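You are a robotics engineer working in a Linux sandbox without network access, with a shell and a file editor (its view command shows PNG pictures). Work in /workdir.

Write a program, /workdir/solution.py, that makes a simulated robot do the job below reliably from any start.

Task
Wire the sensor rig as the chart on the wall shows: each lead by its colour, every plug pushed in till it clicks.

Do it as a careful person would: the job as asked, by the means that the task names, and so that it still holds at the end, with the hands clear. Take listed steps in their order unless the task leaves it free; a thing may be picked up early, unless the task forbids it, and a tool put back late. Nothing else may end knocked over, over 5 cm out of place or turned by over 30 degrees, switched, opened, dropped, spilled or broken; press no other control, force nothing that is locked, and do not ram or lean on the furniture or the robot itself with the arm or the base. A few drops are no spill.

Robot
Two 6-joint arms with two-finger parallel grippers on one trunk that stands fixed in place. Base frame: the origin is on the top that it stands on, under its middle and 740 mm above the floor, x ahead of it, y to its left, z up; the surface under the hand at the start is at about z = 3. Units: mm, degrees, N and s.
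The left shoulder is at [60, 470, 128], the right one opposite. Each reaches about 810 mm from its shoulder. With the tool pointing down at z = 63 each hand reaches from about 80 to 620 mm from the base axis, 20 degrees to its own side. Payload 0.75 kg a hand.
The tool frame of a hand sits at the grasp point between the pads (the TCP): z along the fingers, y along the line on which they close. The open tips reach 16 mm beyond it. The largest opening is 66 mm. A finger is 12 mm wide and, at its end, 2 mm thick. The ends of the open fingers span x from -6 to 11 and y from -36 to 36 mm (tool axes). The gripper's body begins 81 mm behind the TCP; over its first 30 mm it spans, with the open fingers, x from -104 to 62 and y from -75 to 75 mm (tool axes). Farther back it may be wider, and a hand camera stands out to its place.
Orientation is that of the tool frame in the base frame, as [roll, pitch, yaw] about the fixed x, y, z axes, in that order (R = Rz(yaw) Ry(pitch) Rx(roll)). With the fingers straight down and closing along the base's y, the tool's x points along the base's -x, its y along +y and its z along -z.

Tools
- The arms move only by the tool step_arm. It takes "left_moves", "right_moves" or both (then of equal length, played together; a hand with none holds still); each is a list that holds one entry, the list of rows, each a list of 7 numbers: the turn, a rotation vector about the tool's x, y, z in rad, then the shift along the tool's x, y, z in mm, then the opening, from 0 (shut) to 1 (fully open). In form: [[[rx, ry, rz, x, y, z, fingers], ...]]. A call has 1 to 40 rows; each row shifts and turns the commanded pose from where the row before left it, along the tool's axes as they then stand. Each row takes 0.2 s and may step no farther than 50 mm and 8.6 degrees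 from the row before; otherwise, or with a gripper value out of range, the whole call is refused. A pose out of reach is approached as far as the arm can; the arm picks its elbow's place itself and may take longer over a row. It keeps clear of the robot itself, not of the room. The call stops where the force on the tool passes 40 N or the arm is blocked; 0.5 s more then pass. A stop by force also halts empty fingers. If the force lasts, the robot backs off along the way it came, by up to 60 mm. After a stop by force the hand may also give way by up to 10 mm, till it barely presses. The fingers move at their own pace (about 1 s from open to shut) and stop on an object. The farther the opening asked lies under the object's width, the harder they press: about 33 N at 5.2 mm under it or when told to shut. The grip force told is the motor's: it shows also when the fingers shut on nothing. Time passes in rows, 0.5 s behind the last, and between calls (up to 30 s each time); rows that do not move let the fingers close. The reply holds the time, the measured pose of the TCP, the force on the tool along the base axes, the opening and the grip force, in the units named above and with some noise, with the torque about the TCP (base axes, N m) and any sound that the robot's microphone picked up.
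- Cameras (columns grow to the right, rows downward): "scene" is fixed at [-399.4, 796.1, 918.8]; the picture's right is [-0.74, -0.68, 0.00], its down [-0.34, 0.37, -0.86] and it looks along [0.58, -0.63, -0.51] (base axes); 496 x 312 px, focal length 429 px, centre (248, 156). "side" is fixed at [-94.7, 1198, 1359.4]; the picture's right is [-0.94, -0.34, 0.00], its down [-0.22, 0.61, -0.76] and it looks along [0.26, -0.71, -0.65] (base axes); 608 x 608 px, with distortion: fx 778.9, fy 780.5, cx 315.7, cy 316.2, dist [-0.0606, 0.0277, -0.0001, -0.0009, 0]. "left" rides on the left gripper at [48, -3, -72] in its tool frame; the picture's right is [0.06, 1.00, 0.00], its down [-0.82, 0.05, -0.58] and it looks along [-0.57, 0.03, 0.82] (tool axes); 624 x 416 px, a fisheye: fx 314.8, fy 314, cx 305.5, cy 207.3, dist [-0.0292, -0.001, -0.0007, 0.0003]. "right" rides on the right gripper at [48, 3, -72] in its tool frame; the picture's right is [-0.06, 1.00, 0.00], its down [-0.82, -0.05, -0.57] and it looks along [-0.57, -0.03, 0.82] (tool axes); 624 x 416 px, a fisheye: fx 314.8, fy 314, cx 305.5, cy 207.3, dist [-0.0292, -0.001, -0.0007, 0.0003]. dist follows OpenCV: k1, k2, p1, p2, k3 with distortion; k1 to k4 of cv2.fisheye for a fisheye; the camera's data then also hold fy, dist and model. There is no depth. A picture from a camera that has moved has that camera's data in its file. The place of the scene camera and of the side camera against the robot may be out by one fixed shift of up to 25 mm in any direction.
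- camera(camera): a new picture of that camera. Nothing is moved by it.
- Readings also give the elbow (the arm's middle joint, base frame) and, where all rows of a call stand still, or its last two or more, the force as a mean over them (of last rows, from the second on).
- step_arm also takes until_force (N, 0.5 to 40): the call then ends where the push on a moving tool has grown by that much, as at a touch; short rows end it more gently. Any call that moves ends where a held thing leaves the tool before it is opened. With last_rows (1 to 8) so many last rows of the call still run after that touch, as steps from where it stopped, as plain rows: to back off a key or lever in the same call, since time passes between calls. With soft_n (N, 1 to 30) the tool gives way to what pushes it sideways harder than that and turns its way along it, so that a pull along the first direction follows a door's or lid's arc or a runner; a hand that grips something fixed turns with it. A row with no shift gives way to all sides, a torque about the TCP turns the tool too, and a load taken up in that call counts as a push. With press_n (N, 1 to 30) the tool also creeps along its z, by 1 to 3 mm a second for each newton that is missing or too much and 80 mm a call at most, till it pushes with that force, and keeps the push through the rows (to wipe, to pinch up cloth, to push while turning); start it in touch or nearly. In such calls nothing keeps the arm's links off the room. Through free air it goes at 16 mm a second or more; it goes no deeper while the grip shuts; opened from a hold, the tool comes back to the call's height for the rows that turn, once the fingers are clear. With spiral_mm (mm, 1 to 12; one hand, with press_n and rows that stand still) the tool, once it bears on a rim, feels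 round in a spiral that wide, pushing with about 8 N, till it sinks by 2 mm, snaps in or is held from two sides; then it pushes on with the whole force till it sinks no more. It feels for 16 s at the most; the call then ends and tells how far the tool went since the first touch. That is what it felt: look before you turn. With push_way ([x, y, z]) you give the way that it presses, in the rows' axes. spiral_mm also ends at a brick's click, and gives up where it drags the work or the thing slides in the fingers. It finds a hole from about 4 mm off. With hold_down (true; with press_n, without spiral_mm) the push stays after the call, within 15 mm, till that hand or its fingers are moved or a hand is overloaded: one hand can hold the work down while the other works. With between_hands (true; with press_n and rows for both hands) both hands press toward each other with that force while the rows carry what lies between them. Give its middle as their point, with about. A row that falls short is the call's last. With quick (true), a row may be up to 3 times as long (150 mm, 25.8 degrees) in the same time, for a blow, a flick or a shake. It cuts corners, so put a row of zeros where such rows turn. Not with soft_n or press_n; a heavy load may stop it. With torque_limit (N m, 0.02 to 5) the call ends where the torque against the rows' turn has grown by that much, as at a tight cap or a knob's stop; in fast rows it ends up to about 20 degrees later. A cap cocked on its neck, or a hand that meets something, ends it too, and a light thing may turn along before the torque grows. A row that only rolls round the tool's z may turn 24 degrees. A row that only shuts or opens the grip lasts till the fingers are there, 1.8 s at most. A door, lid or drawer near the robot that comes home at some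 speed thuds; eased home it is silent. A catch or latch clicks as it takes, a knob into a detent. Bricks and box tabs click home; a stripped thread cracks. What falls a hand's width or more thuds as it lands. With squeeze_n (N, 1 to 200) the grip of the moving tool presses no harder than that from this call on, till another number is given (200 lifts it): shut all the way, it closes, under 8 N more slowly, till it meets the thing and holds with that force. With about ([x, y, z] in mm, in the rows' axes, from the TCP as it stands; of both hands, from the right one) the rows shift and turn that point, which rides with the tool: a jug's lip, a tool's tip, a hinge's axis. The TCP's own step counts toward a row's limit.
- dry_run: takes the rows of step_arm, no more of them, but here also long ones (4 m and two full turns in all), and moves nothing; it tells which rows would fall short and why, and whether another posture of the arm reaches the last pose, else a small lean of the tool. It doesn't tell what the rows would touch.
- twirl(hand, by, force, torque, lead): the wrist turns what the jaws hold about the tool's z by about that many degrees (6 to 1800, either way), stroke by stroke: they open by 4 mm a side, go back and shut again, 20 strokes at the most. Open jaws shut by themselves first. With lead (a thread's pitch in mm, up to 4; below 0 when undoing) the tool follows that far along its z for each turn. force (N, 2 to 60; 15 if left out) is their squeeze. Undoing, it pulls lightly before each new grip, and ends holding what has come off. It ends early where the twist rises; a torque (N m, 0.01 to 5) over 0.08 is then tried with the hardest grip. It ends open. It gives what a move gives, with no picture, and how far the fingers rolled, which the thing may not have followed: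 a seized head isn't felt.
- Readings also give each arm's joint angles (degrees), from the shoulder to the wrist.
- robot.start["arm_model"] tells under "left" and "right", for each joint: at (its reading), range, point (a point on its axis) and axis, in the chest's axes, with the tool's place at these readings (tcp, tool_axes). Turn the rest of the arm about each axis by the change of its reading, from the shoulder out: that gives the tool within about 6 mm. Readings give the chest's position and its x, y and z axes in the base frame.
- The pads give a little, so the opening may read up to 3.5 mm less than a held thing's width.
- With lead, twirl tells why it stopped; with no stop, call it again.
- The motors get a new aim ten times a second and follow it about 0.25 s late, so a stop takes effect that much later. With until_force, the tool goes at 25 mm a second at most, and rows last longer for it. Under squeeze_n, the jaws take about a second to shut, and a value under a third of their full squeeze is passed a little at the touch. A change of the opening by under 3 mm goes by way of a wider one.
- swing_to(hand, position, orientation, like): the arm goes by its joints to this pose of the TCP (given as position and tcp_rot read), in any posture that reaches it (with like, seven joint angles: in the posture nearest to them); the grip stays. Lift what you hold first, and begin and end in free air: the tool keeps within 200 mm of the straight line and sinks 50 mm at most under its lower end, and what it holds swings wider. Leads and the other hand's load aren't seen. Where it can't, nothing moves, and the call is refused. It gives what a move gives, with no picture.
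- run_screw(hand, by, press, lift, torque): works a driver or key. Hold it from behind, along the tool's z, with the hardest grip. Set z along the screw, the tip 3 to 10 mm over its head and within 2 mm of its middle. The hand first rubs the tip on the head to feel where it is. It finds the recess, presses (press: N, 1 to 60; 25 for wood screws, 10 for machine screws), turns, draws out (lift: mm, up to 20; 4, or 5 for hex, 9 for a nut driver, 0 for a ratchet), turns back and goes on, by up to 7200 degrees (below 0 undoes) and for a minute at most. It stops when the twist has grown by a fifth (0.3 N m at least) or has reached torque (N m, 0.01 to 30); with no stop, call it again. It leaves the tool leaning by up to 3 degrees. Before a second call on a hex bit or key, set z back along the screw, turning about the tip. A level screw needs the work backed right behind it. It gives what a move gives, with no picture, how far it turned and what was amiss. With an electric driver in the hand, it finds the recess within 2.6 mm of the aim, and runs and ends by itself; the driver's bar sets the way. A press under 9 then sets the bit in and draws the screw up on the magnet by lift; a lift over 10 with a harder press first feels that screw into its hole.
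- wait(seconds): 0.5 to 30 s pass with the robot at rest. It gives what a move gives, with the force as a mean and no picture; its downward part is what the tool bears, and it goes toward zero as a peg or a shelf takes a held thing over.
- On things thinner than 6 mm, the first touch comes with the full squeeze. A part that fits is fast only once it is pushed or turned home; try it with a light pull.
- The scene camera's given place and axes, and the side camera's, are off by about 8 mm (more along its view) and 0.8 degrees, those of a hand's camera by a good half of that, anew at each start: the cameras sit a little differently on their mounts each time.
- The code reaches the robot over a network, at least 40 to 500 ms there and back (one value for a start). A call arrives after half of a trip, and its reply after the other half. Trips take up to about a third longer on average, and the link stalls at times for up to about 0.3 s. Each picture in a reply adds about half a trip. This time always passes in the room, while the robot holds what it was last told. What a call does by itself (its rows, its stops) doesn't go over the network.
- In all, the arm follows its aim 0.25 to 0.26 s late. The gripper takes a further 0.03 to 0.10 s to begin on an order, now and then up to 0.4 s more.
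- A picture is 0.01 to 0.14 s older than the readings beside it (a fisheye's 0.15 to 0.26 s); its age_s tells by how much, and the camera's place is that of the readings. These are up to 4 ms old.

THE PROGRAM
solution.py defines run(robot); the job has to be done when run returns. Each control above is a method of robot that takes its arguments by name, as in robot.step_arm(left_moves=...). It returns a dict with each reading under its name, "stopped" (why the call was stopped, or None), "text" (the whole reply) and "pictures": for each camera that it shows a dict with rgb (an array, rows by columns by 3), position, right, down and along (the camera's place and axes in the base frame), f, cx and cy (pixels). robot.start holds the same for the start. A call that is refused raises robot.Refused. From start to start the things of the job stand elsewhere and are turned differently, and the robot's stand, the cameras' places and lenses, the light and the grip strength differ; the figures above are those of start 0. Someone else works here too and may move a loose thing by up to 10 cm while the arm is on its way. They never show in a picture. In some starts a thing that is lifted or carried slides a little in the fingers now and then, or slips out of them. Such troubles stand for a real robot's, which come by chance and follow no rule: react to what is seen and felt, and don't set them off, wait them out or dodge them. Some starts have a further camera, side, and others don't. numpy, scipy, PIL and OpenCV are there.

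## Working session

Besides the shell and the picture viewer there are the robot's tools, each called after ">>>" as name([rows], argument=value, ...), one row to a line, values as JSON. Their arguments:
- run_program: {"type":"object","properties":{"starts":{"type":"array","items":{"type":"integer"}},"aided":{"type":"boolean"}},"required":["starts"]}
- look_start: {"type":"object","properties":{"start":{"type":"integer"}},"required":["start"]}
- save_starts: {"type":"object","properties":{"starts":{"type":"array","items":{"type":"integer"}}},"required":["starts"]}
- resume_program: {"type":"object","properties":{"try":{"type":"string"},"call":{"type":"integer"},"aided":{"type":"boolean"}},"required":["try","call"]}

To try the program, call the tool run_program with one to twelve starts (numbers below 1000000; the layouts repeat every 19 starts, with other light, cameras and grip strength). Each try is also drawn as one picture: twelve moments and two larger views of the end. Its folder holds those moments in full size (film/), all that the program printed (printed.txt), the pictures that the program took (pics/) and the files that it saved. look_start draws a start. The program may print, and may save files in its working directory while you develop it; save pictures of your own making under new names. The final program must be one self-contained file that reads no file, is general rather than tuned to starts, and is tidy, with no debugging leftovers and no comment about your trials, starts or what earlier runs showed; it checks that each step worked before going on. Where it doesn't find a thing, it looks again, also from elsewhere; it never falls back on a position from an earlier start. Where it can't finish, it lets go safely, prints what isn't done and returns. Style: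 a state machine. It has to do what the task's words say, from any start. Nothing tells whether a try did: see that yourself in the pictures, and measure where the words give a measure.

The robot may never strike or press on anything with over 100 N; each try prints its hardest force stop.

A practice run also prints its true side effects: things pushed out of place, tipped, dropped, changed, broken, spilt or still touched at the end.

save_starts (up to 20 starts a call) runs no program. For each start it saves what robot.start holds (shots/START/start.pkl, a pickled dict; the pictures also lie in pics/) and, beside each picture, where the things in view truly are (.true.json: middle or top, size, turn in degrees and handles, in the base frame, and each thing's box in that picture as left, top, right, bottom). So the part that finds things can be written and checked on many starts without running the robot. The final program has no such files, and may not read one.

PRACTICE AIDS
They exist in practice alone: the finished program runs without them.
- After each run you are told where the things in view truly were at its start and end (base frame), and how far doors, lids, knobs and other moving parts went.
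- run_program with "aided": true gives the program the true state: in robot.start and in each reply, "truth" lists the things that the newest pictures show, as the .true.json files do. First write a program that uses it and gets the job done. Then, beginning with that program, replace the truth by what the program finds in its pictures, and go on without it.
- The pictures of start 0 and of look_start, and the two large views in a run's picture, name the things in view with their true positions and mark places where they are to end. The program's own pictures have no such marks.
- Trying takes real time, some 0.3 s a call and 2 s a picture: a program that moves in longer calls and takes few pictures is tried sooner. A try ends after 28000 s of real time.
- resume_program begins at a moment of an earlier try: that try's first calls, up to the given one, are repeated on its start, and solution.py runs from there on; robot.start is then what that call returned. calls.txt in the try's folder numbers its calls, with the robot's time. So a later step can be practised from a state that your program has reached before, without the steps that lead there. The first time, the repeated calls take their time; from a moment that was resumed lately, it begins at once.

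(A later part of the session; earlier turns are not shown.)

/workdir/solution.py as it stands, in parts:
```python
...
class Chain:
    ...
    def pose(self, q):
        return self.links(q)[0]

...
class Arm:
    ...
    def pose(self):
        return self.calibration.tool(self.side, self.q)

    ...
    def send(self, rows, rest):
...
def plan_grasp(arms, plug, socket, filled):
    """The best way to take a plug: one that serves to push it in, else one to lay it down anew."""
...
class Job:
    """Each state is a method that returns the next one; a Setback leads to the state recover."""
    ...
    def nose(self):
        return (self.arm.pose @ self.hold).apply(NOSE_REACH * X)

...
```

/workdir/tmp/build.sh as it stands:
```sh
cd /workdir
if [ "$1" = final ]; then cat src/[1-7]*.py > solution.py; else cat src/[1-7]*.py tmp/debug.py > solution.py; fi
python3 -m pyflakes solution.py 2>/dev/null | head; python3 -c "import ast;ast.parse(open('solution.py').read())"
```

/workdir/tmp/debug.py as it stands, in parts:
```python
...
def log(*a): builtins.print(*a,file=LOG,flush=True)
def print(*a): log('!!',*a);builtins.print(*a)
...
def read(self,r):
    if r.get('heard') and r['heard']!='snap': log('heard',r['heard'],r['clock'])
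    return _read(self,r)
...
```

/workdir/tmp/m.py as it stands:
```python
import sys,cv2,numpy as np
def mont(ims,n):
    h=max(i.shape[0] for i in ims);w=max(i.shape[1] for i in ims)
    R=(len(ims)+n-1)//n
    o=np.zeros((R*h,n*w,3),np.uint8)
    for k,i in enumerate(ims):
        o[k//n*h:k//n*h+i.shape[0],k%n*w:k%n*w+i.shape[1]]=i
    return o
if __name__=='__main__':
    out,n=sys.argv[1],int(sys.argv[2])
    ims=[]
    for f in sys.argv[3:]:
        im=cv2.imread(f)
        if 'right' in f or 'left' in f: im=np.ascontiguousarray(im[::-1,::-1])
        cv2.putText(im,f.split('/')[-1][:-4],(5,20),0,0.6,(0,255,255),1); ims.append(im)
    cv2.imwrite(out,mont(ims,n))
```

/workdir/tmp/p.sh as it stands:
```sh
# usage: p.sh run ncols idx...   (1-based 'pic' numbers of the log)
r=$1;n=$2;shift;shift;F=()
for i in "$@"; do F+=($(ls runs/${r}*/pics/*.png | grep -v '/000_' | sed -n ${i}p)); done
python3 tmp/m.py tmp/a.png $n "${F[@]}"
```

>>> run_program(starts=[101,103,105,106,108,110,111,113])

```text
start 101: the program ran to its end; ended at 515 s after 387 calls; force stops 0; side effects: none; picture: runs/024_start101/film.png
truly, at the start (base frame, mm): yellow lead middle [168.0, -228.0, 6.0]; yellow plug middle [288.0, -186.0, 11.0], turned -90.0 degrees; yellow plug middle [288.0, -269.0, 11.0], turned -90.0 degrees; blue lead middle [288.0, -15.0, 6.0]; blue plug middle [412.0, -37.0, 11.0], turned -120.0 degrees; blue plug middle [371.0, -110.0, 11.0], turned -120.0 degrees; orange lead middle [285.0, -323.0, 7.0]; orange plug middle [401.0, -272.0, 11.0], turned -85.0 degrees; orange plug middle [408.0, -356.0, 11.0], turned -85.0 degrees; green lead middle [240.0, -265.0, 7.0]; green plug middle [361.0, -226.0, 11.0], turned -92.0 degrees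; green plug middle [358.0, -311.0, 11.0], turned -92.0 degrees; black loupe middle [210.0, 410.0, 20.0], turned -90.0 degrees; red caddy middle [400.0, 290.0, 15.0], turned -90.0 degrees; orange oilstone middle [200.0, 338.0, 13.0], turned 0.0 degrees; marking blue tin middle [210.0, 255.0, 16.0], turned -90.0 degrees
truly, at the end (base frame, mm): yellow lead middle [354.0, -68.0, 34.0]; yellow plug middle [461.0, 40.0, 52.0], turned -89.0 degrees; yellow plug middle [462.0, -177.0, 53.0], turned -90.0 degrees; blue lead middle [345.0, -93.0, 28.0]; blue plug middle [461.0, -50.0, 53.0], turned -90.0 degrees; blue plug middle [461.0, -133.0, 53.0], turned -89.0 degrees; orange lead middle [345.0, -311.0, 30.0]; orange plug middle [462.0, -267.0, 53.0], turned -90.0 degrees; orange plug middle [461.0, -350.0, 54.0], turned -90.0 degrees; green lead middle [355.0, -332.0, 34.0]; green plug middle [461.0, -223.0, 54.0], turned -88.0 degrees; green plug middle [461.0, -440.0, 54.0], turned -90.0 degrees; black loupe middle [210.0, 410.0, 20.0], turned -90.0 degrees; red caddy middle [400.0, 290.0, 15.0], turned -90.0 degrees; orange oilstone middle [200.0, 338.0, 13.0], turned 0.0 degrees; marking blue tin middle [210.0, 255.0, 16.0], turned -90.0 degrees
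The rig is wired as the chart shows.

start 103: the program ran to its end; ended at 572 s after 386 calls; force stops 0; side effects: none; picture: runs/024_start103/film.png
truly, at the start (base frame, mm): yellow lead middle [218.0, -149.0, 6.0]; yellow plug middle [324.0, -79.0, 11.0], turned -76.0 degrees; yellow plug middle [345.0, -160.0, 11.0], turned -76.0 degrees; blue lead middle [277.0, -2.0, 6.0]; blue plug middle [389.0, 58.0, 11.0], turned -81.0 degrees; blue plug middle [402.0, -25.0, 11.0], turned -81.0 degrees; orange lead middle [175.0, -322.0, 6.0]; orange plug middle [298.0, -290.0, 11.0], turned -95.0 degrees; orange plug middle [291.0, -374.0, 11.0], turned -95.0 degrees; green lead middle [308.0, -293.0, 6.0]; green plug middle [410.0, -218.0, 11.0], turned -73.0 degrees; green plug middle [435.0, -298.0, 11.0], turned -73.0 degrees; black loupe middle [210.0, 410.0, 20.0], turned -90.0 degrees; red caddy middle [400.0, 290.0, 15.0], turned -90.0 degrees; orange oilstone middle [200.0, 338.0, 13.0], turned 0.0 degrees; marking blue tin middle [210.0, 255.0, 16.0], turned -90.0 degrees
truly, at the end (base frame, mm): yellow lead middle [355.0, -68.0, 32.0]; yellow plug middle [461.0, 40.0, 53.0], turned -90.0 degrees; yellow plug middle [461.0, -178.0, 54.0], turned -90.0 degrees; blue lead middle [345.0, -87.0, 30.0]; blue plug middle [461.0, -50.0, 53.0], turned -90.0 degrees; blue plug middle [461.0, -132.0, 54.0], turned -90.0 degrees; orange lead middle [345.0, -310.0, 31.0]; orange plug middle [461.0, -268.0, 54.0], turned -90.0 degrees; orange plug middle [461.0, -350.0, 53.0], turned -90.0 degrees; green lead middle [354.0, -333.0, 34.0]; green plug middle [461.0, -223.0, 54.0], turned -88.0 degrees; green plug middle [461.0, -440.0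, 54.0], turned -90.0 degrees; black loupe middle [210.0, 410.0, 20.0], turned -90.0 degrees; red caddy middle [400.0, 290.0, 15.0], turned -90.0 degrees; orange oilstone middle [200.0, 338.0, 13.0], turned 0.0 degrees; marking blue tin middle [210.0, 255.0, 16.0], turned -90.0 degrees
The rig is wired as the chart shows.

start 105: the program ran to its end; ended at 508 s after 402 calls; force stops 0; side effects: none; picture: runs/024_start105/film.png
truly, at the start (base frame, mm): yellow lead middle [215.0, -157.0, 6.0]; yellow plug middle [323.0, -91.0, 11.0], turned -77.0 degrees; yellow plug middle [341.0, -173.0, 11.0], turned -79.0 degrees; blue lead middle [228.0, 15.0, 6.0]; blue plug middle [349.0, 51.0, 11.0], turned -93.0 degrees; blue plug middle [345.0, -33.0, 11.0], turned -93.0 degrees; orange lead middle [265.0, -378.0, 6.0]; orange plug middle [391.0, -373.0, 11.0], turned -107.0 degrees; orange plug middle [367.0, -453.0, 11.0], turned -107.0 degrees; green lead middle [270.0, -253.0, 6.0]; green plug middle [395.0, -233.0, 11.0], turned -101.0 degrees; green plug middle [379.0, -316.0, 11.0], turned -101.0 degrees; small oiler middle [210.0, 180.0, 59.0], turned -90.0 degrees; marking blue tin middle [210.0, 255.0, 16.0], turned -90.0 degrees; red caddy middle [400.0, 290.0, 15.0], turned -90.0 degrees; orange oilstone middle [200.0, 338.0, 13.0], turned 0.0 degrees
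truly, at the end (base frame, mm): yellow lead middle [355.0, -69.0, 33.0]; yellow plug middle [461.0, 40.0, 53.0], turned -89.0 degrees; yellow plug middle [461.0, -178.0, 54.0], turned -89.0 degrees; blue lead middle [345.0, -88.0, 30.0]; blue plug middle [461.0, -50.0, 53.0], turned -90.0 degrees; blue plug middle [461.0, -132.0, 53.0], turned -90.0 degrees; orange lead middle [345.0, -304.0, 31.0]; orange plug middle [461.0, -267.0, 54.0], turned -90.0 degrees; orange plug middle [461.0, -350.0, 54.0], turned -91.0 degrees; green lead middle [355.0, -332.0, 32.0]; green plug middle [460.0, -223.0, 54.0], turned -88.0 degrees; green plug middle [461.0, -440.0, 54.0], turned -91.0 degrees; black loupe middle [210.0, 410.0, 20.0], turned -90.0 degrees; orange oilstone middle [200.0, 338.0, 13.0], turned 0.0 degrees; red caddy middle [400.0, 290.0, 15.0], turned -90.0 degrees; marking blue tin middle [210.0, 255.0, 16.0], turned -90.0 degrees
push: no click with the nose 1 mm in
The rig is wired as the chart shows.

start 106: the program ran to its end; ended at 781 s after 583 calls; force stops 0; side effects: none; picture: runs/024_start106/film.png
truly, at the start (base frame, mm): yellow lead middle [171.0, -213.0, 6.0]; yellow plug middle [260.0, -116.0, 11.0], turned -63.0 degrees; yellow plug middle [281.0, -184.0, 11.0], turned -45.0 degrees; blue lead middle [275.0, -62.0, 6.0]; blue plug middle [382.0, -1.0, 11.0], turned -75.0 degrees; blue plug middle [404.0, -82.0, 11.0], turned -75.0 degrees; orange lead middle [285.0, -364.0, 8.0]; orange plug middle [409.0, -368.0, 11.0], turned -108.0 degrees; orange plug middle [383.0, -448.0, 11.0], turned -112.0 degrees; green lead middle [257.0, -280.0, 9.0]; green plug middle [378.0, -225.0, 11.0], turned -83.0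 degrees; green plug middle [374.0, -307.0, 11.0], turned -81.0 degrees; small oiler middle [210.0, 180.0, 59.0], turned -90.0 degrees; marking blue tin middle [210.0, 255.0, 16.0], turned -90.0 degrees; red caddy middle [400.0, 290.0, 15.0], turned -90.0 degrees; orange oilstone middle [200.0, 338.0, 13.0], turned 0.0 degrees
truly, at the end (base frame, mm): yellow lead middle [387.0, -102.0, 32.0]; yellow plug middle [461.0, 39.0, 53.0], turned -88.0 degrees; yellow plug middle [461.0, -178.0, 54.0], turned -84.0 degrees; blue lead middle [356.0, -55.0, 33.0]; blue plug middle [461.0, -50.0, 53.0], turned -90.0 degrees; blue plug middle [461.0, -132.0, 53.0], turned -91.0 degrees; orange lead middle [385.0, -274.0, 35.0]; orange plug middle [461.0, -268.0, 54.0], turned 96.0 degrees; orange plug middle [462.0, -350.0, 53.0], turned 91.0 degrees; green lead middle [387.0, -289.0, 35.0]; green plug middle [461.0, -222.0, 53.0], turned -91.0 degrees; green plug middle [460.0, -438.0, 53.0], turned -94.0 degrees; black loupe middle [210.0, 410.0, 20.0], turned -90.0 degrees; orange oilstone middle [200.0, 338.0, 13.0], turned 0.0 degrees; red caddy middle [400.0, 290.0, 15.0], turned -90.0 degrees; marking blue tin middle [210.0, 255.0, 16.0], turned -90.0 degrees
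approach: the plug is not where it was seen
approach: the plug is not where it was seen
take: the fingers closed to 2.5 mm, which is not a plug's width
The rig is wired as the chart shows.

start 108: the program ran to its end; ended at 636 s after 435 calls; force stops 0; side effects: none; picture: runs/024_start108/film.png
truly, at the start (base frame, mm): yellow lead middle [186.0, -108.0, 7.0]; yellow plug middle [305.0, -67.0, 11.0], turned -90.0 degrees; yellow plug middle [305.0, -150.0, 11.0], turned -90.0 degrees; blue lead middle [274.0, -57.0, 6.0]; blue plug middle [363.0, 33.0, 11.0], turned -64.0 degrees; blue plug middle [399.0, -43.0, 11.0], turned -64.0 degrees; orange lead middle [268.0, -394.0, 6.0]; orange plug middle [389.0, -355.0, 11.0], turned -91.0 degrees; orange plug middle [387.0, -439.0, 11.0], turned -91.0 degrees; green lead middle [204.0, -212.0, 6.0]; green plug middle [330.0, -215.0, 11.0], turned -111.0 degrees; green plug middle [300.0, -293.0, 11.0], turned -111.0 degrees; small oiler middle [210.0, 180.0, 59.0], turned -90.0 degrees; marking blue tin middle [210.0, 255.0, 16.0], turned -90.0 degrees; red caddy middle [400.0, 290.0, 15.0], turned -90.0 degrees; orange oilstone middle [200.0, 338.0, 13.0], turned 0.0 degrees
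truly, at the end (base frame, mm): yellow lead middle [355.0, -69.0, 32.0]; yellow plug middle [461.0, 40.0, 53.0], turned -89.0 degrees; yellow plug middle [461.0, -177.0, 53.0], turned -90.0 degrees; blue lead middle [345.0, -96.0, 29.0]; blue plug middle [461.0, -50.0, 54.0], turned -88.0 degrees; blue plug middle [462.0, -132.0, 53.0], turned -90.0 degrees; orange lead middle [345.0, -312.0, 31.0]; orange plug middle [461.0, -267.0, 54.0], turned -90.0 degrees; orange plug middle [460.0, -350.0, 54.0], turned -90.0 degrees; green lead middle [354.0, -330.0, 35.0]; green plug middle [461.0, -223.0, 54.0], turned -89.0 degrees; green plug middle [461.0, -440.0, 54.0], turned -91.0 degrees; black loupe middle [210.0, 410.0, 20.0], turned -90.0 degrees; orange oilstone middle [200.0, 338.0, 13.0], turned 0.0 degrees; red caddy middle [400.0, 290.0, 15.0], turned -90.0 degrees; marking blue tin middle [210.0, 255.0, 16.0], turned -90.0 degrees
push: no click with the nose -2 mm in
take: the fingers closed to 2.6 mm, which is not a plug's width
The rig is wired as the chart shows.

start 110: the program ran to its end; ended at 552 s after 384 calls; force stops 0; side effects: none; picture: runs/024_start110/film.png
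truly, at the start (base frame, mm): yellow lead middle [150.0, -122.0, 6.0]; yellow plug middle [276.0, -113.0, 11.0], turned -106.0 degrees; yellow plug middle [253.0, -194.0, 11.0], turned -106.0 degrees; blue lead middle [305.0, -100.0, 6.0]; blue plug middle [418.0, -43.0, 11.0], turned -83.0 degrees; blue plug middle [429.0, -126.0, 11.0], turned -83.0 degrees; orange lead middle [157.0, -297.0, 6.0]; orange plug middle [278.0, -256.0, 11.0], turned -90.0 degrees; orange plug middle [276.0, -340.0, 11.0], turned -91.0 degrees; green lead middle [251.0, -218.0, 6.0]; green plug middle [378.0, -221.0, 11.0], turned -111.0 degrees; green plug middle [348.0, -300.0, 11.0], turned -111.0 degrees; black loupe middle [210.0, 410.0, 20.0], turned -90.0 degrees; red caddy middle [400.0, 290.0, 15.0], turned -90.0 degrees; orange oilstone middle [200.0, 338.0, 13.0], turned 0.0 degrees; marking blue tin middle [210.0, 255.0, 16.0], turned -90.0 degrees
truly, at the end (base frame, mm): yellow lead middle [354.0, -69.0, 33.0]; yellow plug middle [461.0, 40.0, 52.0], turned -89.0 degrees; yellow plug middle [461.0, -178.0, 53.0], turned -89.0 degrees; blue lead middle [345.0, -96.0, 27.0]; blue plug middle [461.0, -50.0, 52.0], turned -91.0 degrees; blue plug middle [461.0, -133.0, 53.0], turned -89.0 degrees; orange lead middle [344.0, -307.0, 31.0]; orange plug middle [461.0, -268.0, 53.0], turned -90.0 degrees; orange plug middle [461.0, -350.0, 54.0], turned -90.0 degrees; green lead middle [356.0, -331.0, 29.0]; green plug middle [461.0, -223.0, 53.0], turned -90.0 degrees; green plug middle [461.0, -440.0, 53.0], turned -91.0 degrees; black loupe middle [210.0, 410.0, 20.0], turned -90.0 degrees; red caddy middle [400.0, 290.0, 15.0], turned -90.0 degrees; orange oilstone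 middle [200.0, 338.0, 13.0], turned 0.0 degrees; marking blue tin middle [210.0, 255.0, 16.0], turned -90.0 degrees
The rig is wired as the chart shows.

start 111: the program ran to its end; ended at 530 s after 385 calls; force stops 0; side effects: none; picture: runs/024_start111/film.png
truly, at the start (base frame, mm): yellow lead middle [194.0, -129.0, 6.0]; yellow plug middle [308.0, -74.0, 11.0], turned -84.0 degrees; yellow plug middle [318.0, -157.0, 11.0], turned -83.0 degrees; blue lead middle [290.0, -112.0, 8.0]; blue plug middle [382.0, -38.0, 11.0], turned -62.0 degrees; blue plug middle [422.0, -112.0, 11.0], turned -62.0 degrees; orange lead middle [263.0, -333.0, 6.0]; orange plug middle [379.0, -282.0, 11.0], turned -86.0 degrees; orange plug middle [385.0, -366.0, 11.0], turned -86.0 degrees; green lead middle [214.0, -281.0, 8.0]; green plug middle [336.0, -247.0, 11.0], turned -94.0 degrees; green plug middle [331.0, -330.0, 11.0], turned -94.0 degrees; small oiler middle [210.0, 180.0, 59.0], turned -90.0 degrees; marking blue tin middle [210.0, 255.0, 16.0], turned -90.0 degrees; red caddy middle [400.0, 290.0, 15.0], turned -90.0 degrees; orange oilstone middle [200.0, 338.0, 13.0], turned 0.0 degrees
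truly, at the end (base frame, mm): yellow lead middle [355.0, -70.0, 33.0]; yellow plug middle [461.0, 40.0, 53.0], turned -89.0 degrees; yellow plug middle [461.0, -178.0, 54.0], turned -89.0 degrees; blue lead middle [349.0, -68.0, 30.0]; blue plug middle [461.0, -50.0, 53.0], turned -90.0 degrees; blue plug middle [461.0, -133.0, 54.0], turned -90.0 degrees; orange lead middle [345.0, -304.0, 31.0]; orange plug middle [461.0, -268.0, 54.0], turned -90.0 degrees; orange plug middle [461.0, -350.0, 54.0], turned -91.0 degrees; green lead middle [353.0, -332.0, 35.0]; green plug middle [461.0, -223.0, 53.0], turned -89.0 degrees; green plug middle [460.0, -440.0, 54.0], turned -91.0 degrees; black loupe middle [210.0, 410.0, 20.0], turned -90.0 degrees; orange oilstone middle [200.0, 338.0, 13.0], turned 0.0 degrees; red caddy middle [400.0, 290.0, 15.0], turned -90.0 degrees; marking blue tin middle [210.0, 255.0, 16.0], turned -90.0 degrees
The rig is wired as the chart shows.

start 113: the program ran to its end; ended at 584 s after 382 calls; force stops 0; side effects: none; picture: runs/024_start113/film.png
truly, at the start (base frame, mm): yellow lead middle [350.0, -138.0, 6.0]; yellow plug middle [467.0, -89.0, 11.0], turned -86.0 degrees; yellow plug middle [472.0, -172.0, 11.0], turned -86.0 degrees; blue lead middle [305.0, -48.0, 6.0]; blue plug middle [401.0, 34.0, 11.0], turned -69.0 degrees; blue plug middle [431.0, -44.0, 11.0], turned -69.0 degrees; orange lead middle [192.0, -301.0, 6.0]; orange plug middle [317.0, -278.0, 11.0], turned -98.0 degrees; orange plug middle [304.0, -361.0, 11.0], turned -99.0 degrees; green lead middle [320.0, -266.0, 6.0]; green plug middle [435.0, -212.0, 11.0], turned -84.0 degrees; green plug middle [443.0,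 -296.0, 11.0], turned -84.0 degrees; small oiler middle [260.0, 180.0, 59.0], turned -90.0 degrees; marking blue tin middle [260.0, 255.0, 16.0], turned -90.0 degrees; red caddy middle [450.0, 290.0, 15.0], turned -90.0 degrees; orange oilstone middle [250.0, 338.0, 13.0], turned 0.0 degrees
truly, at the end (base frame, mm): yellow lead middle [405.0, -68.0, 32.0]; yellow plug middle [511.0, 39.0, 53.0], turned -88.0 degrees; yellow plug middle [511.0, -177.0, 53.0], turned -90.0 degrees; blue lead middle [395.0, -98.0, 28.0]; blue plug middle [511.0, -50.0, 53.0], turned -89.0 degrees; blue plug middle [511.0, -133.0, 53.0], turned -89.0 degrees; orange lead middle [394.0, -308.0, 30.0]; orange plug middle [511.0, -267.0, 52.0], turned -89.0 degrees; orange plug middle [510.0, -350.0, 54.0], turned -90.0 degrees; green lead middle [404.0, -333.0, 33.0]; green plug middle [511.0, -223.0, 53.0], turned -89.0 degrees; green plug middle [511.0, -440.0, 54.0], turned -90.0 degrees; black loupe middle [260.0, 410.0, 20.0], turned -90.0 degrees; orange oilstone middle [250.0, 338.0, 13.0], turned 0.0 degrees; marking blue tin middle [260.0, 255.0, 16.0], turned -90.0 degrees; small oiler middle [260.0, 180.0, 59.0], turned -90.0 degrees
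The rig is wired as the chart shows.
```

```bash
cd /workdir && python3 tmp/s.py 024 | awk '/^==/{p=($2 ~ /105|106|108/)} p'
```

```text
== runs/024_start105
 find_rig pic5 read_chart pic6
pic10 g(-93,-117) h-11>7 r c0.0 f0.96 g14.1 P[11.1 -1. 2.5]F23 <# o<g>
pic18 g(-77,-34) h36>4 r p27 r0 b0 c0.8 f0.94 g13.5 P[10.1 -0.4 3.3]F23
pic26 b(-127,167) h-3>2 r c0.0 f0.96 g13.8 P[9.9 -0.9 2.9]F18 <# y<b>
pic34 b(-122,253) h37>1 r c0.0 f0.94 g13.1 P[9.7 0. 1.8]F18
pic42 y(-149,110) h13>0 r c0.9 f0.94 g14.4 P[10.1 -1.3 1.6]F18
pic50 y(-130,24) h-27>3 r c0.0 f0.94 g13.3 P[10.6 -1.1 2.2]F18
pic55 o(-80,-176) h-17>5 r c0.0 f0.96 g13.8 P[9.9 -0.6 2.8]F20
pic60 o(-107,-258) h-31>6 r c0.0 f0.88 g13.2 <push: no click with the nose 1 mm in> P[-47. -0.5 29.9]F8 P[10.8 -0.4 2.7]F23
pic66 survey 1:1.5 0:0.4 2:0.2 4:-0.2 3:0.1 4:-0.5 3:0.4 5:0.5 7:0.0 6:-0.1 2:0.6 1:1.4 0:0.7 inspect <The rig is wired as the chart shows.>
== runs/024_start106
 find_rig pic5 read_chart pic7 <# g<o g<y o<g y<g>
pic11 g(-98,-106) h9>7 r c0.0 f0.96 g13.8 P[10.1 0.1 3.2]F23 <# g<o o<g y<g>
pic19 b(-68,120) h15>2 r c0.0 f0.96 g14.0 P[9.5 -0.7 1.6]F18 <# g<o o<g y<b y<g>
pic27 b(-91,204) h16>1 r c0.0 f0.94 g12.8 P[9.8 -0.5 0.]F18 <# g<o o<g y<g>
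pic35 g(-92,-20) h20>4 r c0.0 f0.95 g13.1 P[9.8 -0.5 2.6]F23
pic43 y(-212,85) h39>0 r c1.0 f0.94 g13.9 P[10.4 -1.7 0.6]F18
pic51 o(-103,-281) h-70>6 r c0.0 f0.96 g12.9 P[9.3 -0.1 3.6]F26 <# y<o>
pic59 o(-114,-109) h130>5 r p32 r0 b1 c12.0 f0.60 <approach: the plug is not where it was seen> recover let_go <# y<o>
pic65 o(-114,-108) h128>5 r p32 r0 b1 c12.0 f0.61 <approach: the plug is not where it was seen> recover let_go <# y<o>
pic71 o(-68,-194) h-61>5 r p37 r0 b0 c0.8 f0.72 <# back 24 gap 26 err [ 1.5 -1.8  0.3]> g2.5 <take: the fingers closed to 2.5 mm, which is not a plug's width> recover let_go
pic77 y(-76,-10) h27>3 r c0.1 f0.74 <# back 24 gap 26 err [ 0.9 -0.2  0.8]> g13.1 L[-89.6, -39.8, 17.5] <heard pop 517.4> <# back 0 gap 0 err [11.  11.4 -8.7]> lay_down let_go
pic80 y(-79,-10) h20>3 r c0.0 1:0.1 0:0.2 2:0.2 4:None 3:None 4:None 3:None 5:None 7:-0.9 6:-0.6 5:None 7:-0.5 6:-0.2 2:0.4 4:None 3:None 5:None 2:0.9 1:0.8 0:0.3 inspect <# g<o g<y o<g y<g>
pic91 g(-34,32) h8>4 r c0.0 f0.94 g13.4 P[10.1 -0.8 2.1]F23
pic100 y(-89,31) h23>3 r c0.0 f0.94 g13.0 P[9.3 -1.1 1.6]F23
pic106 o(-56,-191) h-49>5 r c0.0 f0.78 g13.6 P[10.6 -0.3 2.9]F23
pic110 survey 1:0.4 0:0.3 2:0.1 4:0.2 3:-0.2 4:-0.3 3:-0.1 5:0.2 7:-1.1 6:-1.7 inspect press_home
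pic115 survey 1:0.8 0:0.5 2:0.0 4:0.0 3:-0.1 4:-0.1 3:0.2 5:0.3 7:-1.2 6:0.7 2:0.8 1:1.0 0:0.5 inspect <The rig is wired as the chart shows.>
== runs/024_start108
 find_rig pic5 read_chart pic7 <# b<y>
pic11 o(-83,-155) h-2>5 r c0.0 f0.94 g13.9 P[9.5 -0.6 2.8]F23 <# b<y g<o>
pic19 o(-86,-242) h-22>6 r c0.0 f0.94 g13.1 P[8.5 -1. 3.]F26 <# b<y g<y>
pic27 y(-167,49) h-0>3 r c0.0 f0.93 g14.3 P[9. -0.4 1.6]F18 <# b<y g<y>
pic35 y(-164,137) h35>0 r c1.0 f0.94 g13.2 <push: no click with the nose -2 mm in> P[-44. -3.3 18.8]F8 P[9.9 -1.2 0.8]F18
pic45 g(-142,-18) h-21>4 r c0.0 f0.94 g13.8 P[9. -0.8 2.7]F20
pic53 b(-73,160) h26>2 r c0.0 f0.94 g14.1 P[9.6 -0.5 0.7]F18 <# g<b>
pic61 b(-110,238) h26>1 r c0.0 f0.94 g13.1 P[9.9 -0.6 1.]F18
pic67 g(-171,-95) h-21>7 r c0.0 f0.85 <# back 36 gap 26 err [ 0.  -0.4 -0. ]> g2.6 <take: the fingers closed to 2.6 mm, which is not a plug's width> recover let_go
pic70 g(-145,-124) h-45>7 r c0.0 f0.92 g13.3 P[9.9 -0.6 2.]F23
pic74 survey 1:0.9 0:0.9 2:0.4 4:-0.4 3:0.2 4:-0.2 3:-0.3 5:0.1 7:0.2 6:-0.4 2:1.0 1:1.7 0:0.7 inspect <The rig is wired as the chart shows.>
```

View /workdir/runs/024_start106/film.png

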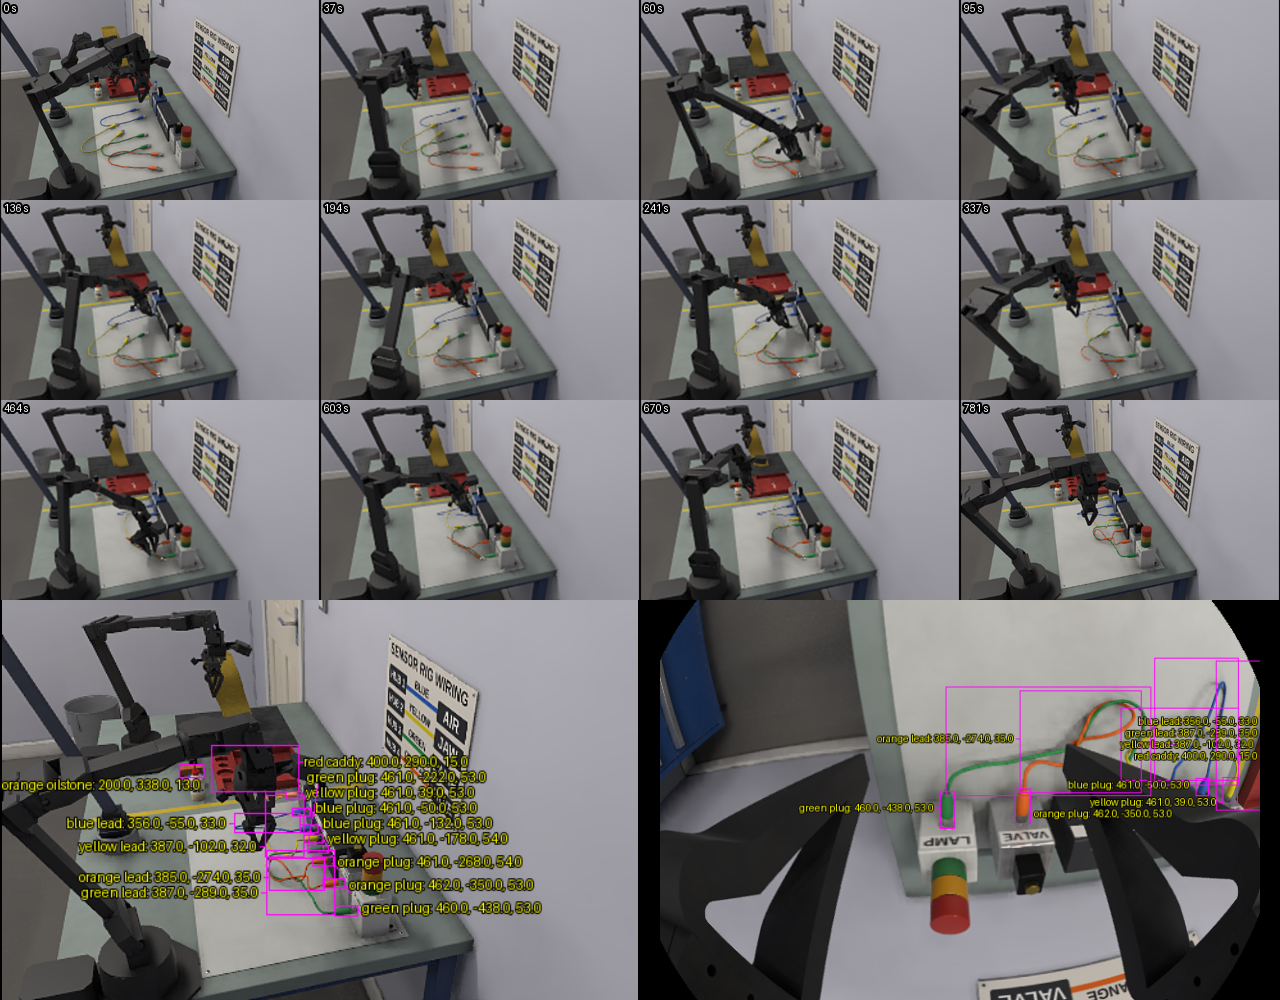

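```bash
cd /workdir && bash tmp/p.sh 024_start106 3 9 41 49 57 60 72 73 78 79
```

```text
(no output)
```

View /workdir/tmp/a.png

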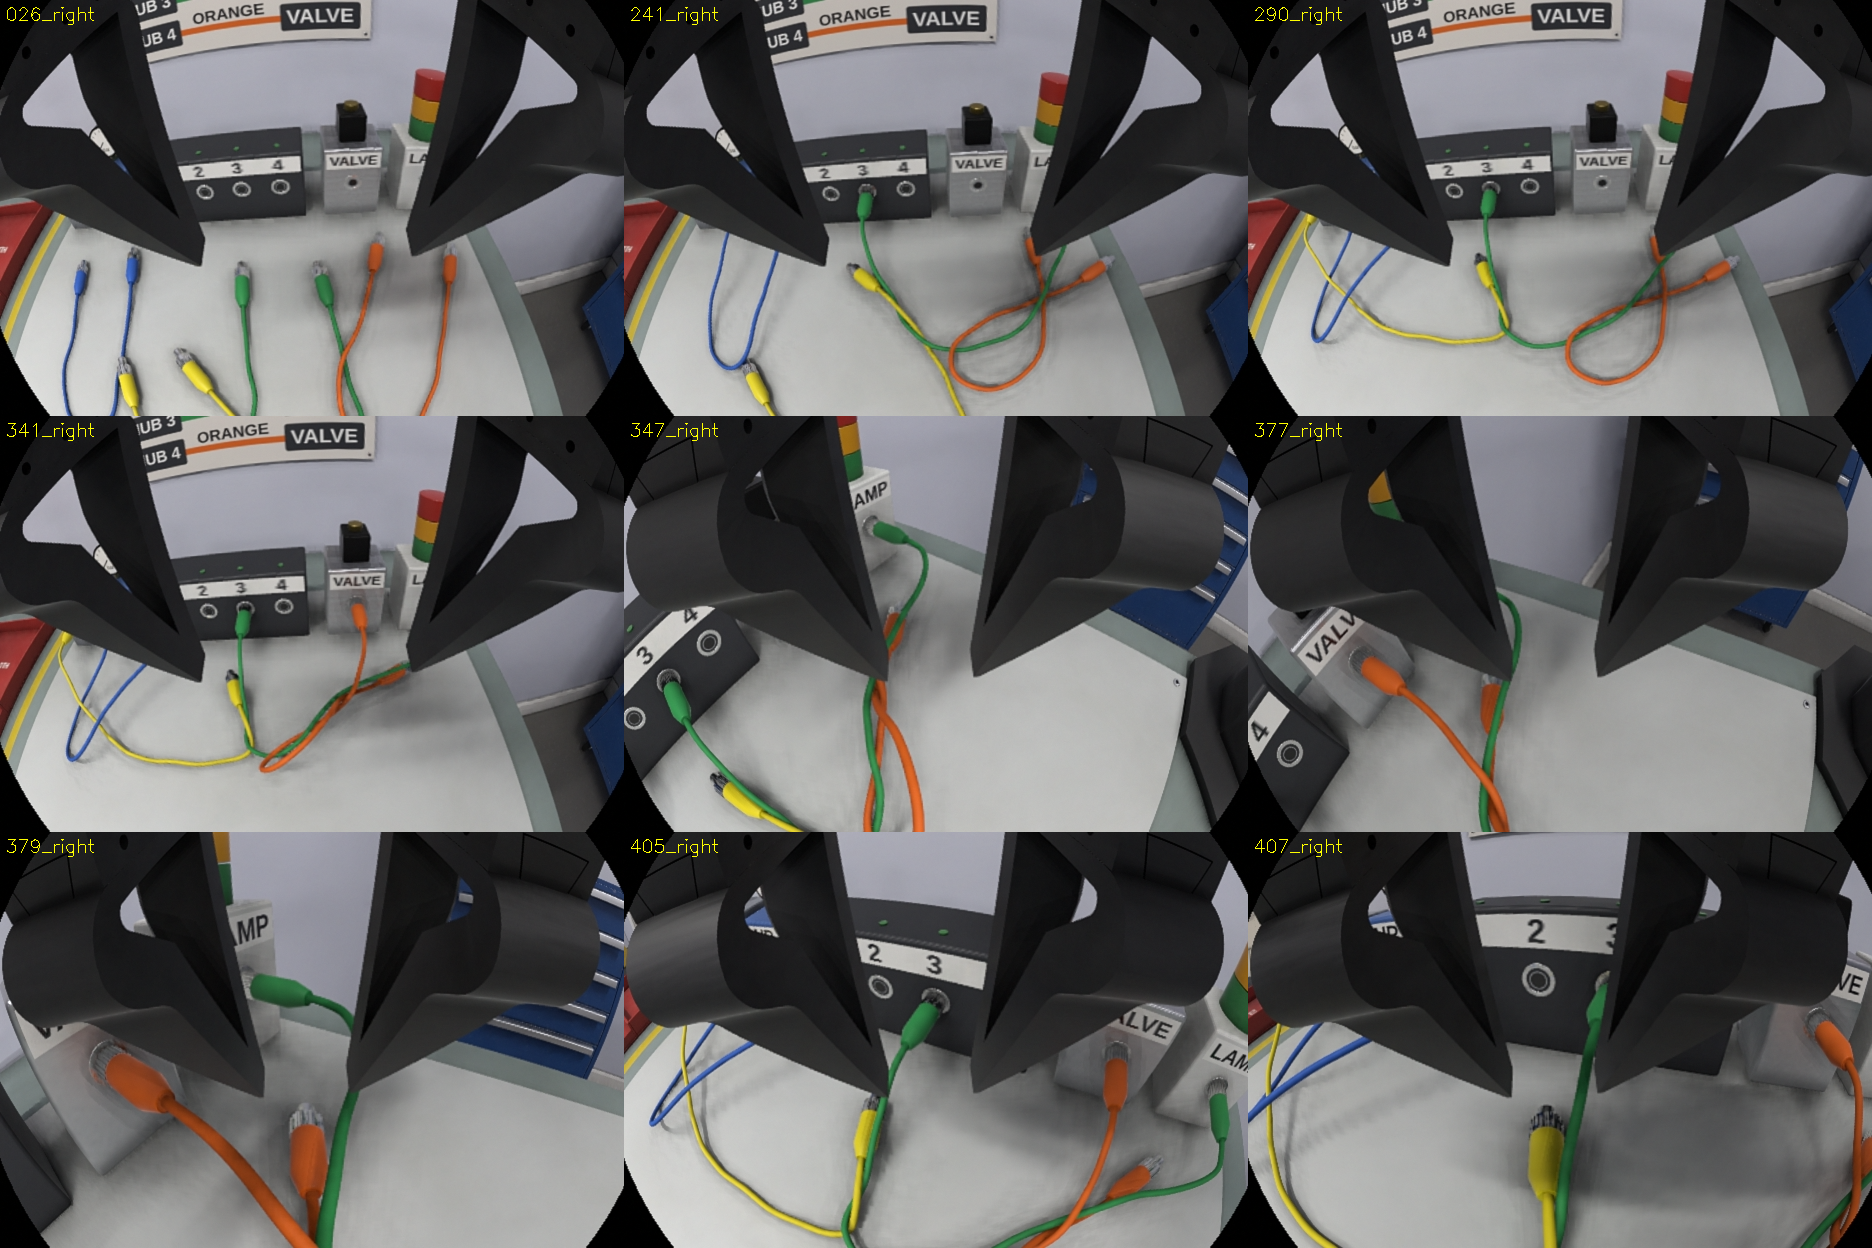

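```bash
cd /workdir && bash tmp/p.sh 024_start106 2 8 9 10 11
```

```text
(no output)
```

View /workdir/tmp/a.png

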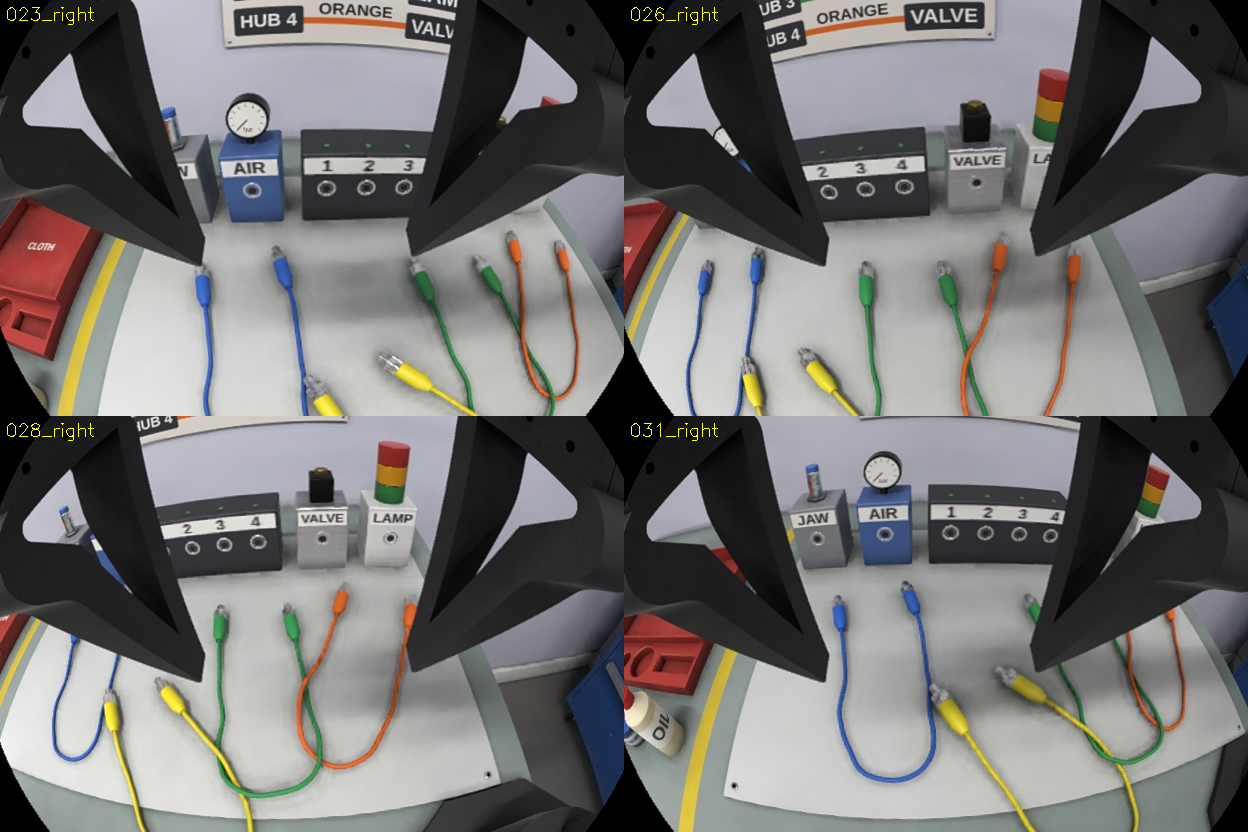

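```bash
cd /workdir && cat > tmp/t39.py <<'E'
import glob,re,sys,numpy as np
for d in sorted(sum([glob.glob(f'runs/{r}_*') for r in sys.argv[1:]],[])):
    try: L=open(d+'/log.txt').read().splitlines()
    except: continue
    out=[];h=None;p=None
    vec=lambda s:np.array([float(x) for x in s.split()])
    for l in L:
        w=l.split()
        if len(w)<3: continue
        if w[2]=='survey':
            m=re.search(r'\[(.*?)\]',l);p=vec(m[1]) if m else None
        if w[2]=='approach' and p is not None:
            q=vec(re.search(r'\[(.*?)\]',l)[1])
            if np.linalg.norm(q-p)>6: out.append(f'{w[1]} moved {(q-p).round()}')
        m=re.search(r'hold \[(.*?)\]',l)
        if m and w[2]=='take': h=vec(m[1])
        elif m and h is not None and w[2] in('line_up','push'):
            n=vec(m[1])
            if np.linalg.norm(n-h)>1.5: out.append(f'{w[1]} {w[2]} slid {(n-h).round(1)}')
            h=n
        if 'left the fingers' in l or 'not where' in l or l.startswith('heard'): out.append(l[:60])
    print(d[5:],'; '.join(out))
E
python3 tmp/t39.py 016 017 019 021 022 023 024
```

```text
016_start1 
016_start12 
016_start14 
016_start2 pic48 line_up slid [-1.3 -0.3 -1. ]
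016_start3 pic22 line_up slid [ 1.   0.2 -1.2]
016_start5 
017_start23 
017_start25 !! approach: the plug is not where it was seen; !! approach: the plug is not where it was seen; !! approach: the plug is not where it was seen; !! approach: the plug is not where it was seen; !! approach: the plug is not where it was seen; !! approach: the plug is not where it was seen; !! approach: the plug is not where it was seen; !! approach: the plug is not where it was seen; !! approach: the plug is not where it was seen; !! approach: the plug is not where it was seen; !! approach: the plug is not where it was seen; !! approach: the plug is not where it was seen; !! approach: the plug is not where it was seen; !! approach: the plug is not where it was seen; !! approach: the plug is not where it was seen; !! approach: the plug is not where it was seen; !! approach: the plug is not where it was seen; !! approach: the plug is not where it was seen; !! approach: the plug is not where it was seen; !! approach: the plug is not where it was seen; !! approach: the plug is not where it was seen; !! approach: the plug is not where it was seen; !! approach: the plug is not where it was seen; !! approach: the plug is not where it was seen; !! approach: the plug is not where it was seen
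017_start26 
017_start27 
017_start29 
017_start30 !! approach: the plug is not where it was seen; !! approach: the plug is not where it was seen; !! approach: the plug is not where it was seen; !! approach: the plug is not where it was seen; !! approach: the plug is not where it was seen; !! approach: the plug is not where it was seen; !! approach: the plug is not where it was seen; !! approach: the plug is not where it was seen; !! approach: the plug is not where it was seen; !! approach: the plug is not where it was seen; !! approach: the plug is not where it was seen; !! approach: the plug is not where it was seen; !! approach: the plug is not where it was seen; !! approach: the plug is not where it was seen; !! approach: the plug is not where it was seen; !! approach: the plug is not where it was seen; !! approach: the plug is not where it was seen; !! approach: the plug is not where it was seen; !! approach: the plug is not where it was seen; !! approach: the plug is not where it was seen; !! approach: the plug is not where it was seen; !! approach: the plug is not where it was seen; !! approach: the plug is not where it was seen; !! approach: the plug is not where it was seen; !! approach: the plug is not where it was seen
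019_start25 
019_start30 
019_start32 
019_start34 
019_start35 
019_start36 pic30 line_up slid [ 0.8 -0.1  1.4]
019_start37 
021_start25 pic58 line_up slid [-1.  -0.4 -2. ]
021_start30 
021_start35 
022_start25 
022_start35 
022_start44 
022_start45 pic57 push slid [1.8 0.1 0. ]; pic59 push slid [2.  0.2 0.4]; pic60 line_up slid [ 1.1  0.1 -1.4]; pic61 push slid [-5.6 -0.3 11.3]
023_start26 
023_start45 
024_start101 
024_start103 
024_start105 pic14 line_up slid [-0.6 -0.2  1.5]
024_start106 !! approach: the plug is not where it was seen; !! approach: the plug is not where it was seen; heard pop 517.4
024_start108 
024_start110 pic53 moved [-4.  4.  5.]
024_start111 
024_start113 
```

```bash
cd /workdir && grep -n "" runs/024_start106/log.txt | sed -n '/pic77 survey/,/pic80 survey/p' | cut -c1-200; grep -n "" runs/024_start106/calls.txt | sed -n '404,432p' | cut -c1-150; bash tmp/p.sh 024_start106 3 80 81 82
```

```text
63:486s pic77 survey yellow [-75.7 -10.4  10.2] h27 -> 3 right p32 r0 b0 c0.1
64:492s pic79 approach [-79.2  -9.9  13. ] tilt -9 fit 0.74 clutter 0.00
65:# back 24 gap 26 err [ 0.9 -0.2  0.8]
66:509s pic80 take gap 13.1 hold [-10.5  -0.2  20.5]
67:509s pic80 line_up entry [-89.6 -39.8  17.5] bias [ 0.1  0.5 -0.4] hold [-10.5  -0.2  20.5] pitch 23 roll 0 F 26
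68:heard pop 517.4
69:# back 0 gap 0 err [11.  11.4 -8.7]
70:519s pic80 lay_down 
71:523s pic80 let_go 
72:523s pic80 survey yellow [-79.2  -9.9  13. ] h20 -> 3 right p32 r0 b0 c0.0
404:404 546.1 s camera
405:405 548.5 s step_arm
406:406 548.6 s camera
407:407 552.6 s step_arm
408:408 552.6 s camera
409:409 556.0 s step_arm
410:410 556.1 s camera
411:411 558.5 s step_arm
412:412 558.6 s camera
413:413 560.9 s step_arm
414:414 561.9 s step_arm
415:415 562.9 s step_arm
416:416 563.9 s step_arm
417:417 564.9 s step_arm
418:418 565.9 s step_arm
419:419 567.6 s step_arm
420:420 570.2 s step_arm
421:421 570.3 s camera
422:422 572.4 s step_arm
423:423 574.2 s step_arm
424:424 575.2 s step_arm
425:425 576.2 s step_arm
426:426 576.2 s camera
427:427 577.5 s step_arm
428:428 578.5 s step_arm
429:429 579.5 s step_arm
430:430 580.5 s step_arm
431:431 581.5 s step_arm
432:432 582.5 s step_arm
```

View /workdir/tmp/a.png

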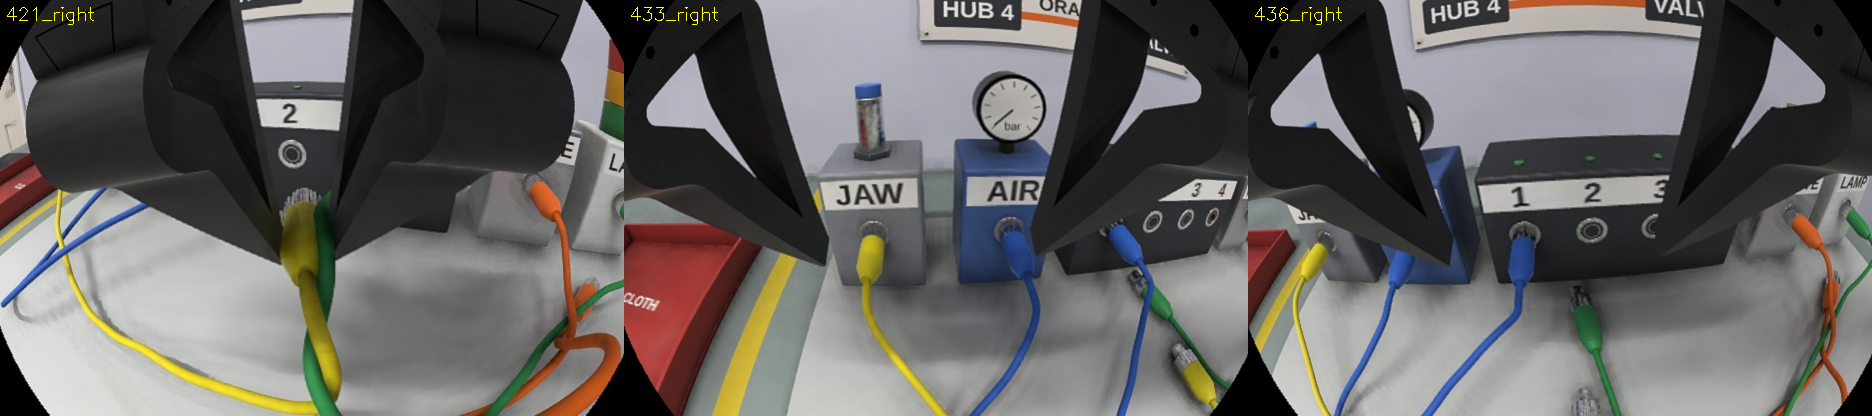

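```bash
cd /workdir && bash tmp/build.sh && cat > tmp/faults.py <<'E'

_choose=Job.choose
LEFT=[0]
def choose(self,plug,socket):
    if plug.pose.p[1]>130 and LEFT[0]<2 and socket not in self.filled:
        self.plug,self.socket,self.hold,self.misses=plug,socket,None,0
        self.grasp=plan_grasp(self.arms[1:],plug,socket,self.filled-{socket})
        if self.grasp: return True
        log('# left cannot')
    return _choose(self,plug,socket)
Job.choose=choose
_take=Job.take
def take(self):
    if self.arm.side=='left': LEFT[0]+=1
    return _take(self)
Job.take=take
_mh=Job.measure_hold
N=[0]
def measure_hold(self):
    N[0]+=1
    if N[0] in (2,7,14):
        log('# drop at',self.nose().round())
        self.arm.robot.step_arm(**{self.arm.side+'_moves':[[[0,0,0,0,0,0,.5]]*3]})
        self.arm.send([],5)
    return _mh(self)
Job.measure_hold=measure_hold
E
cat tmp/faults.py >> solution.py
```

```text
(no output)
```

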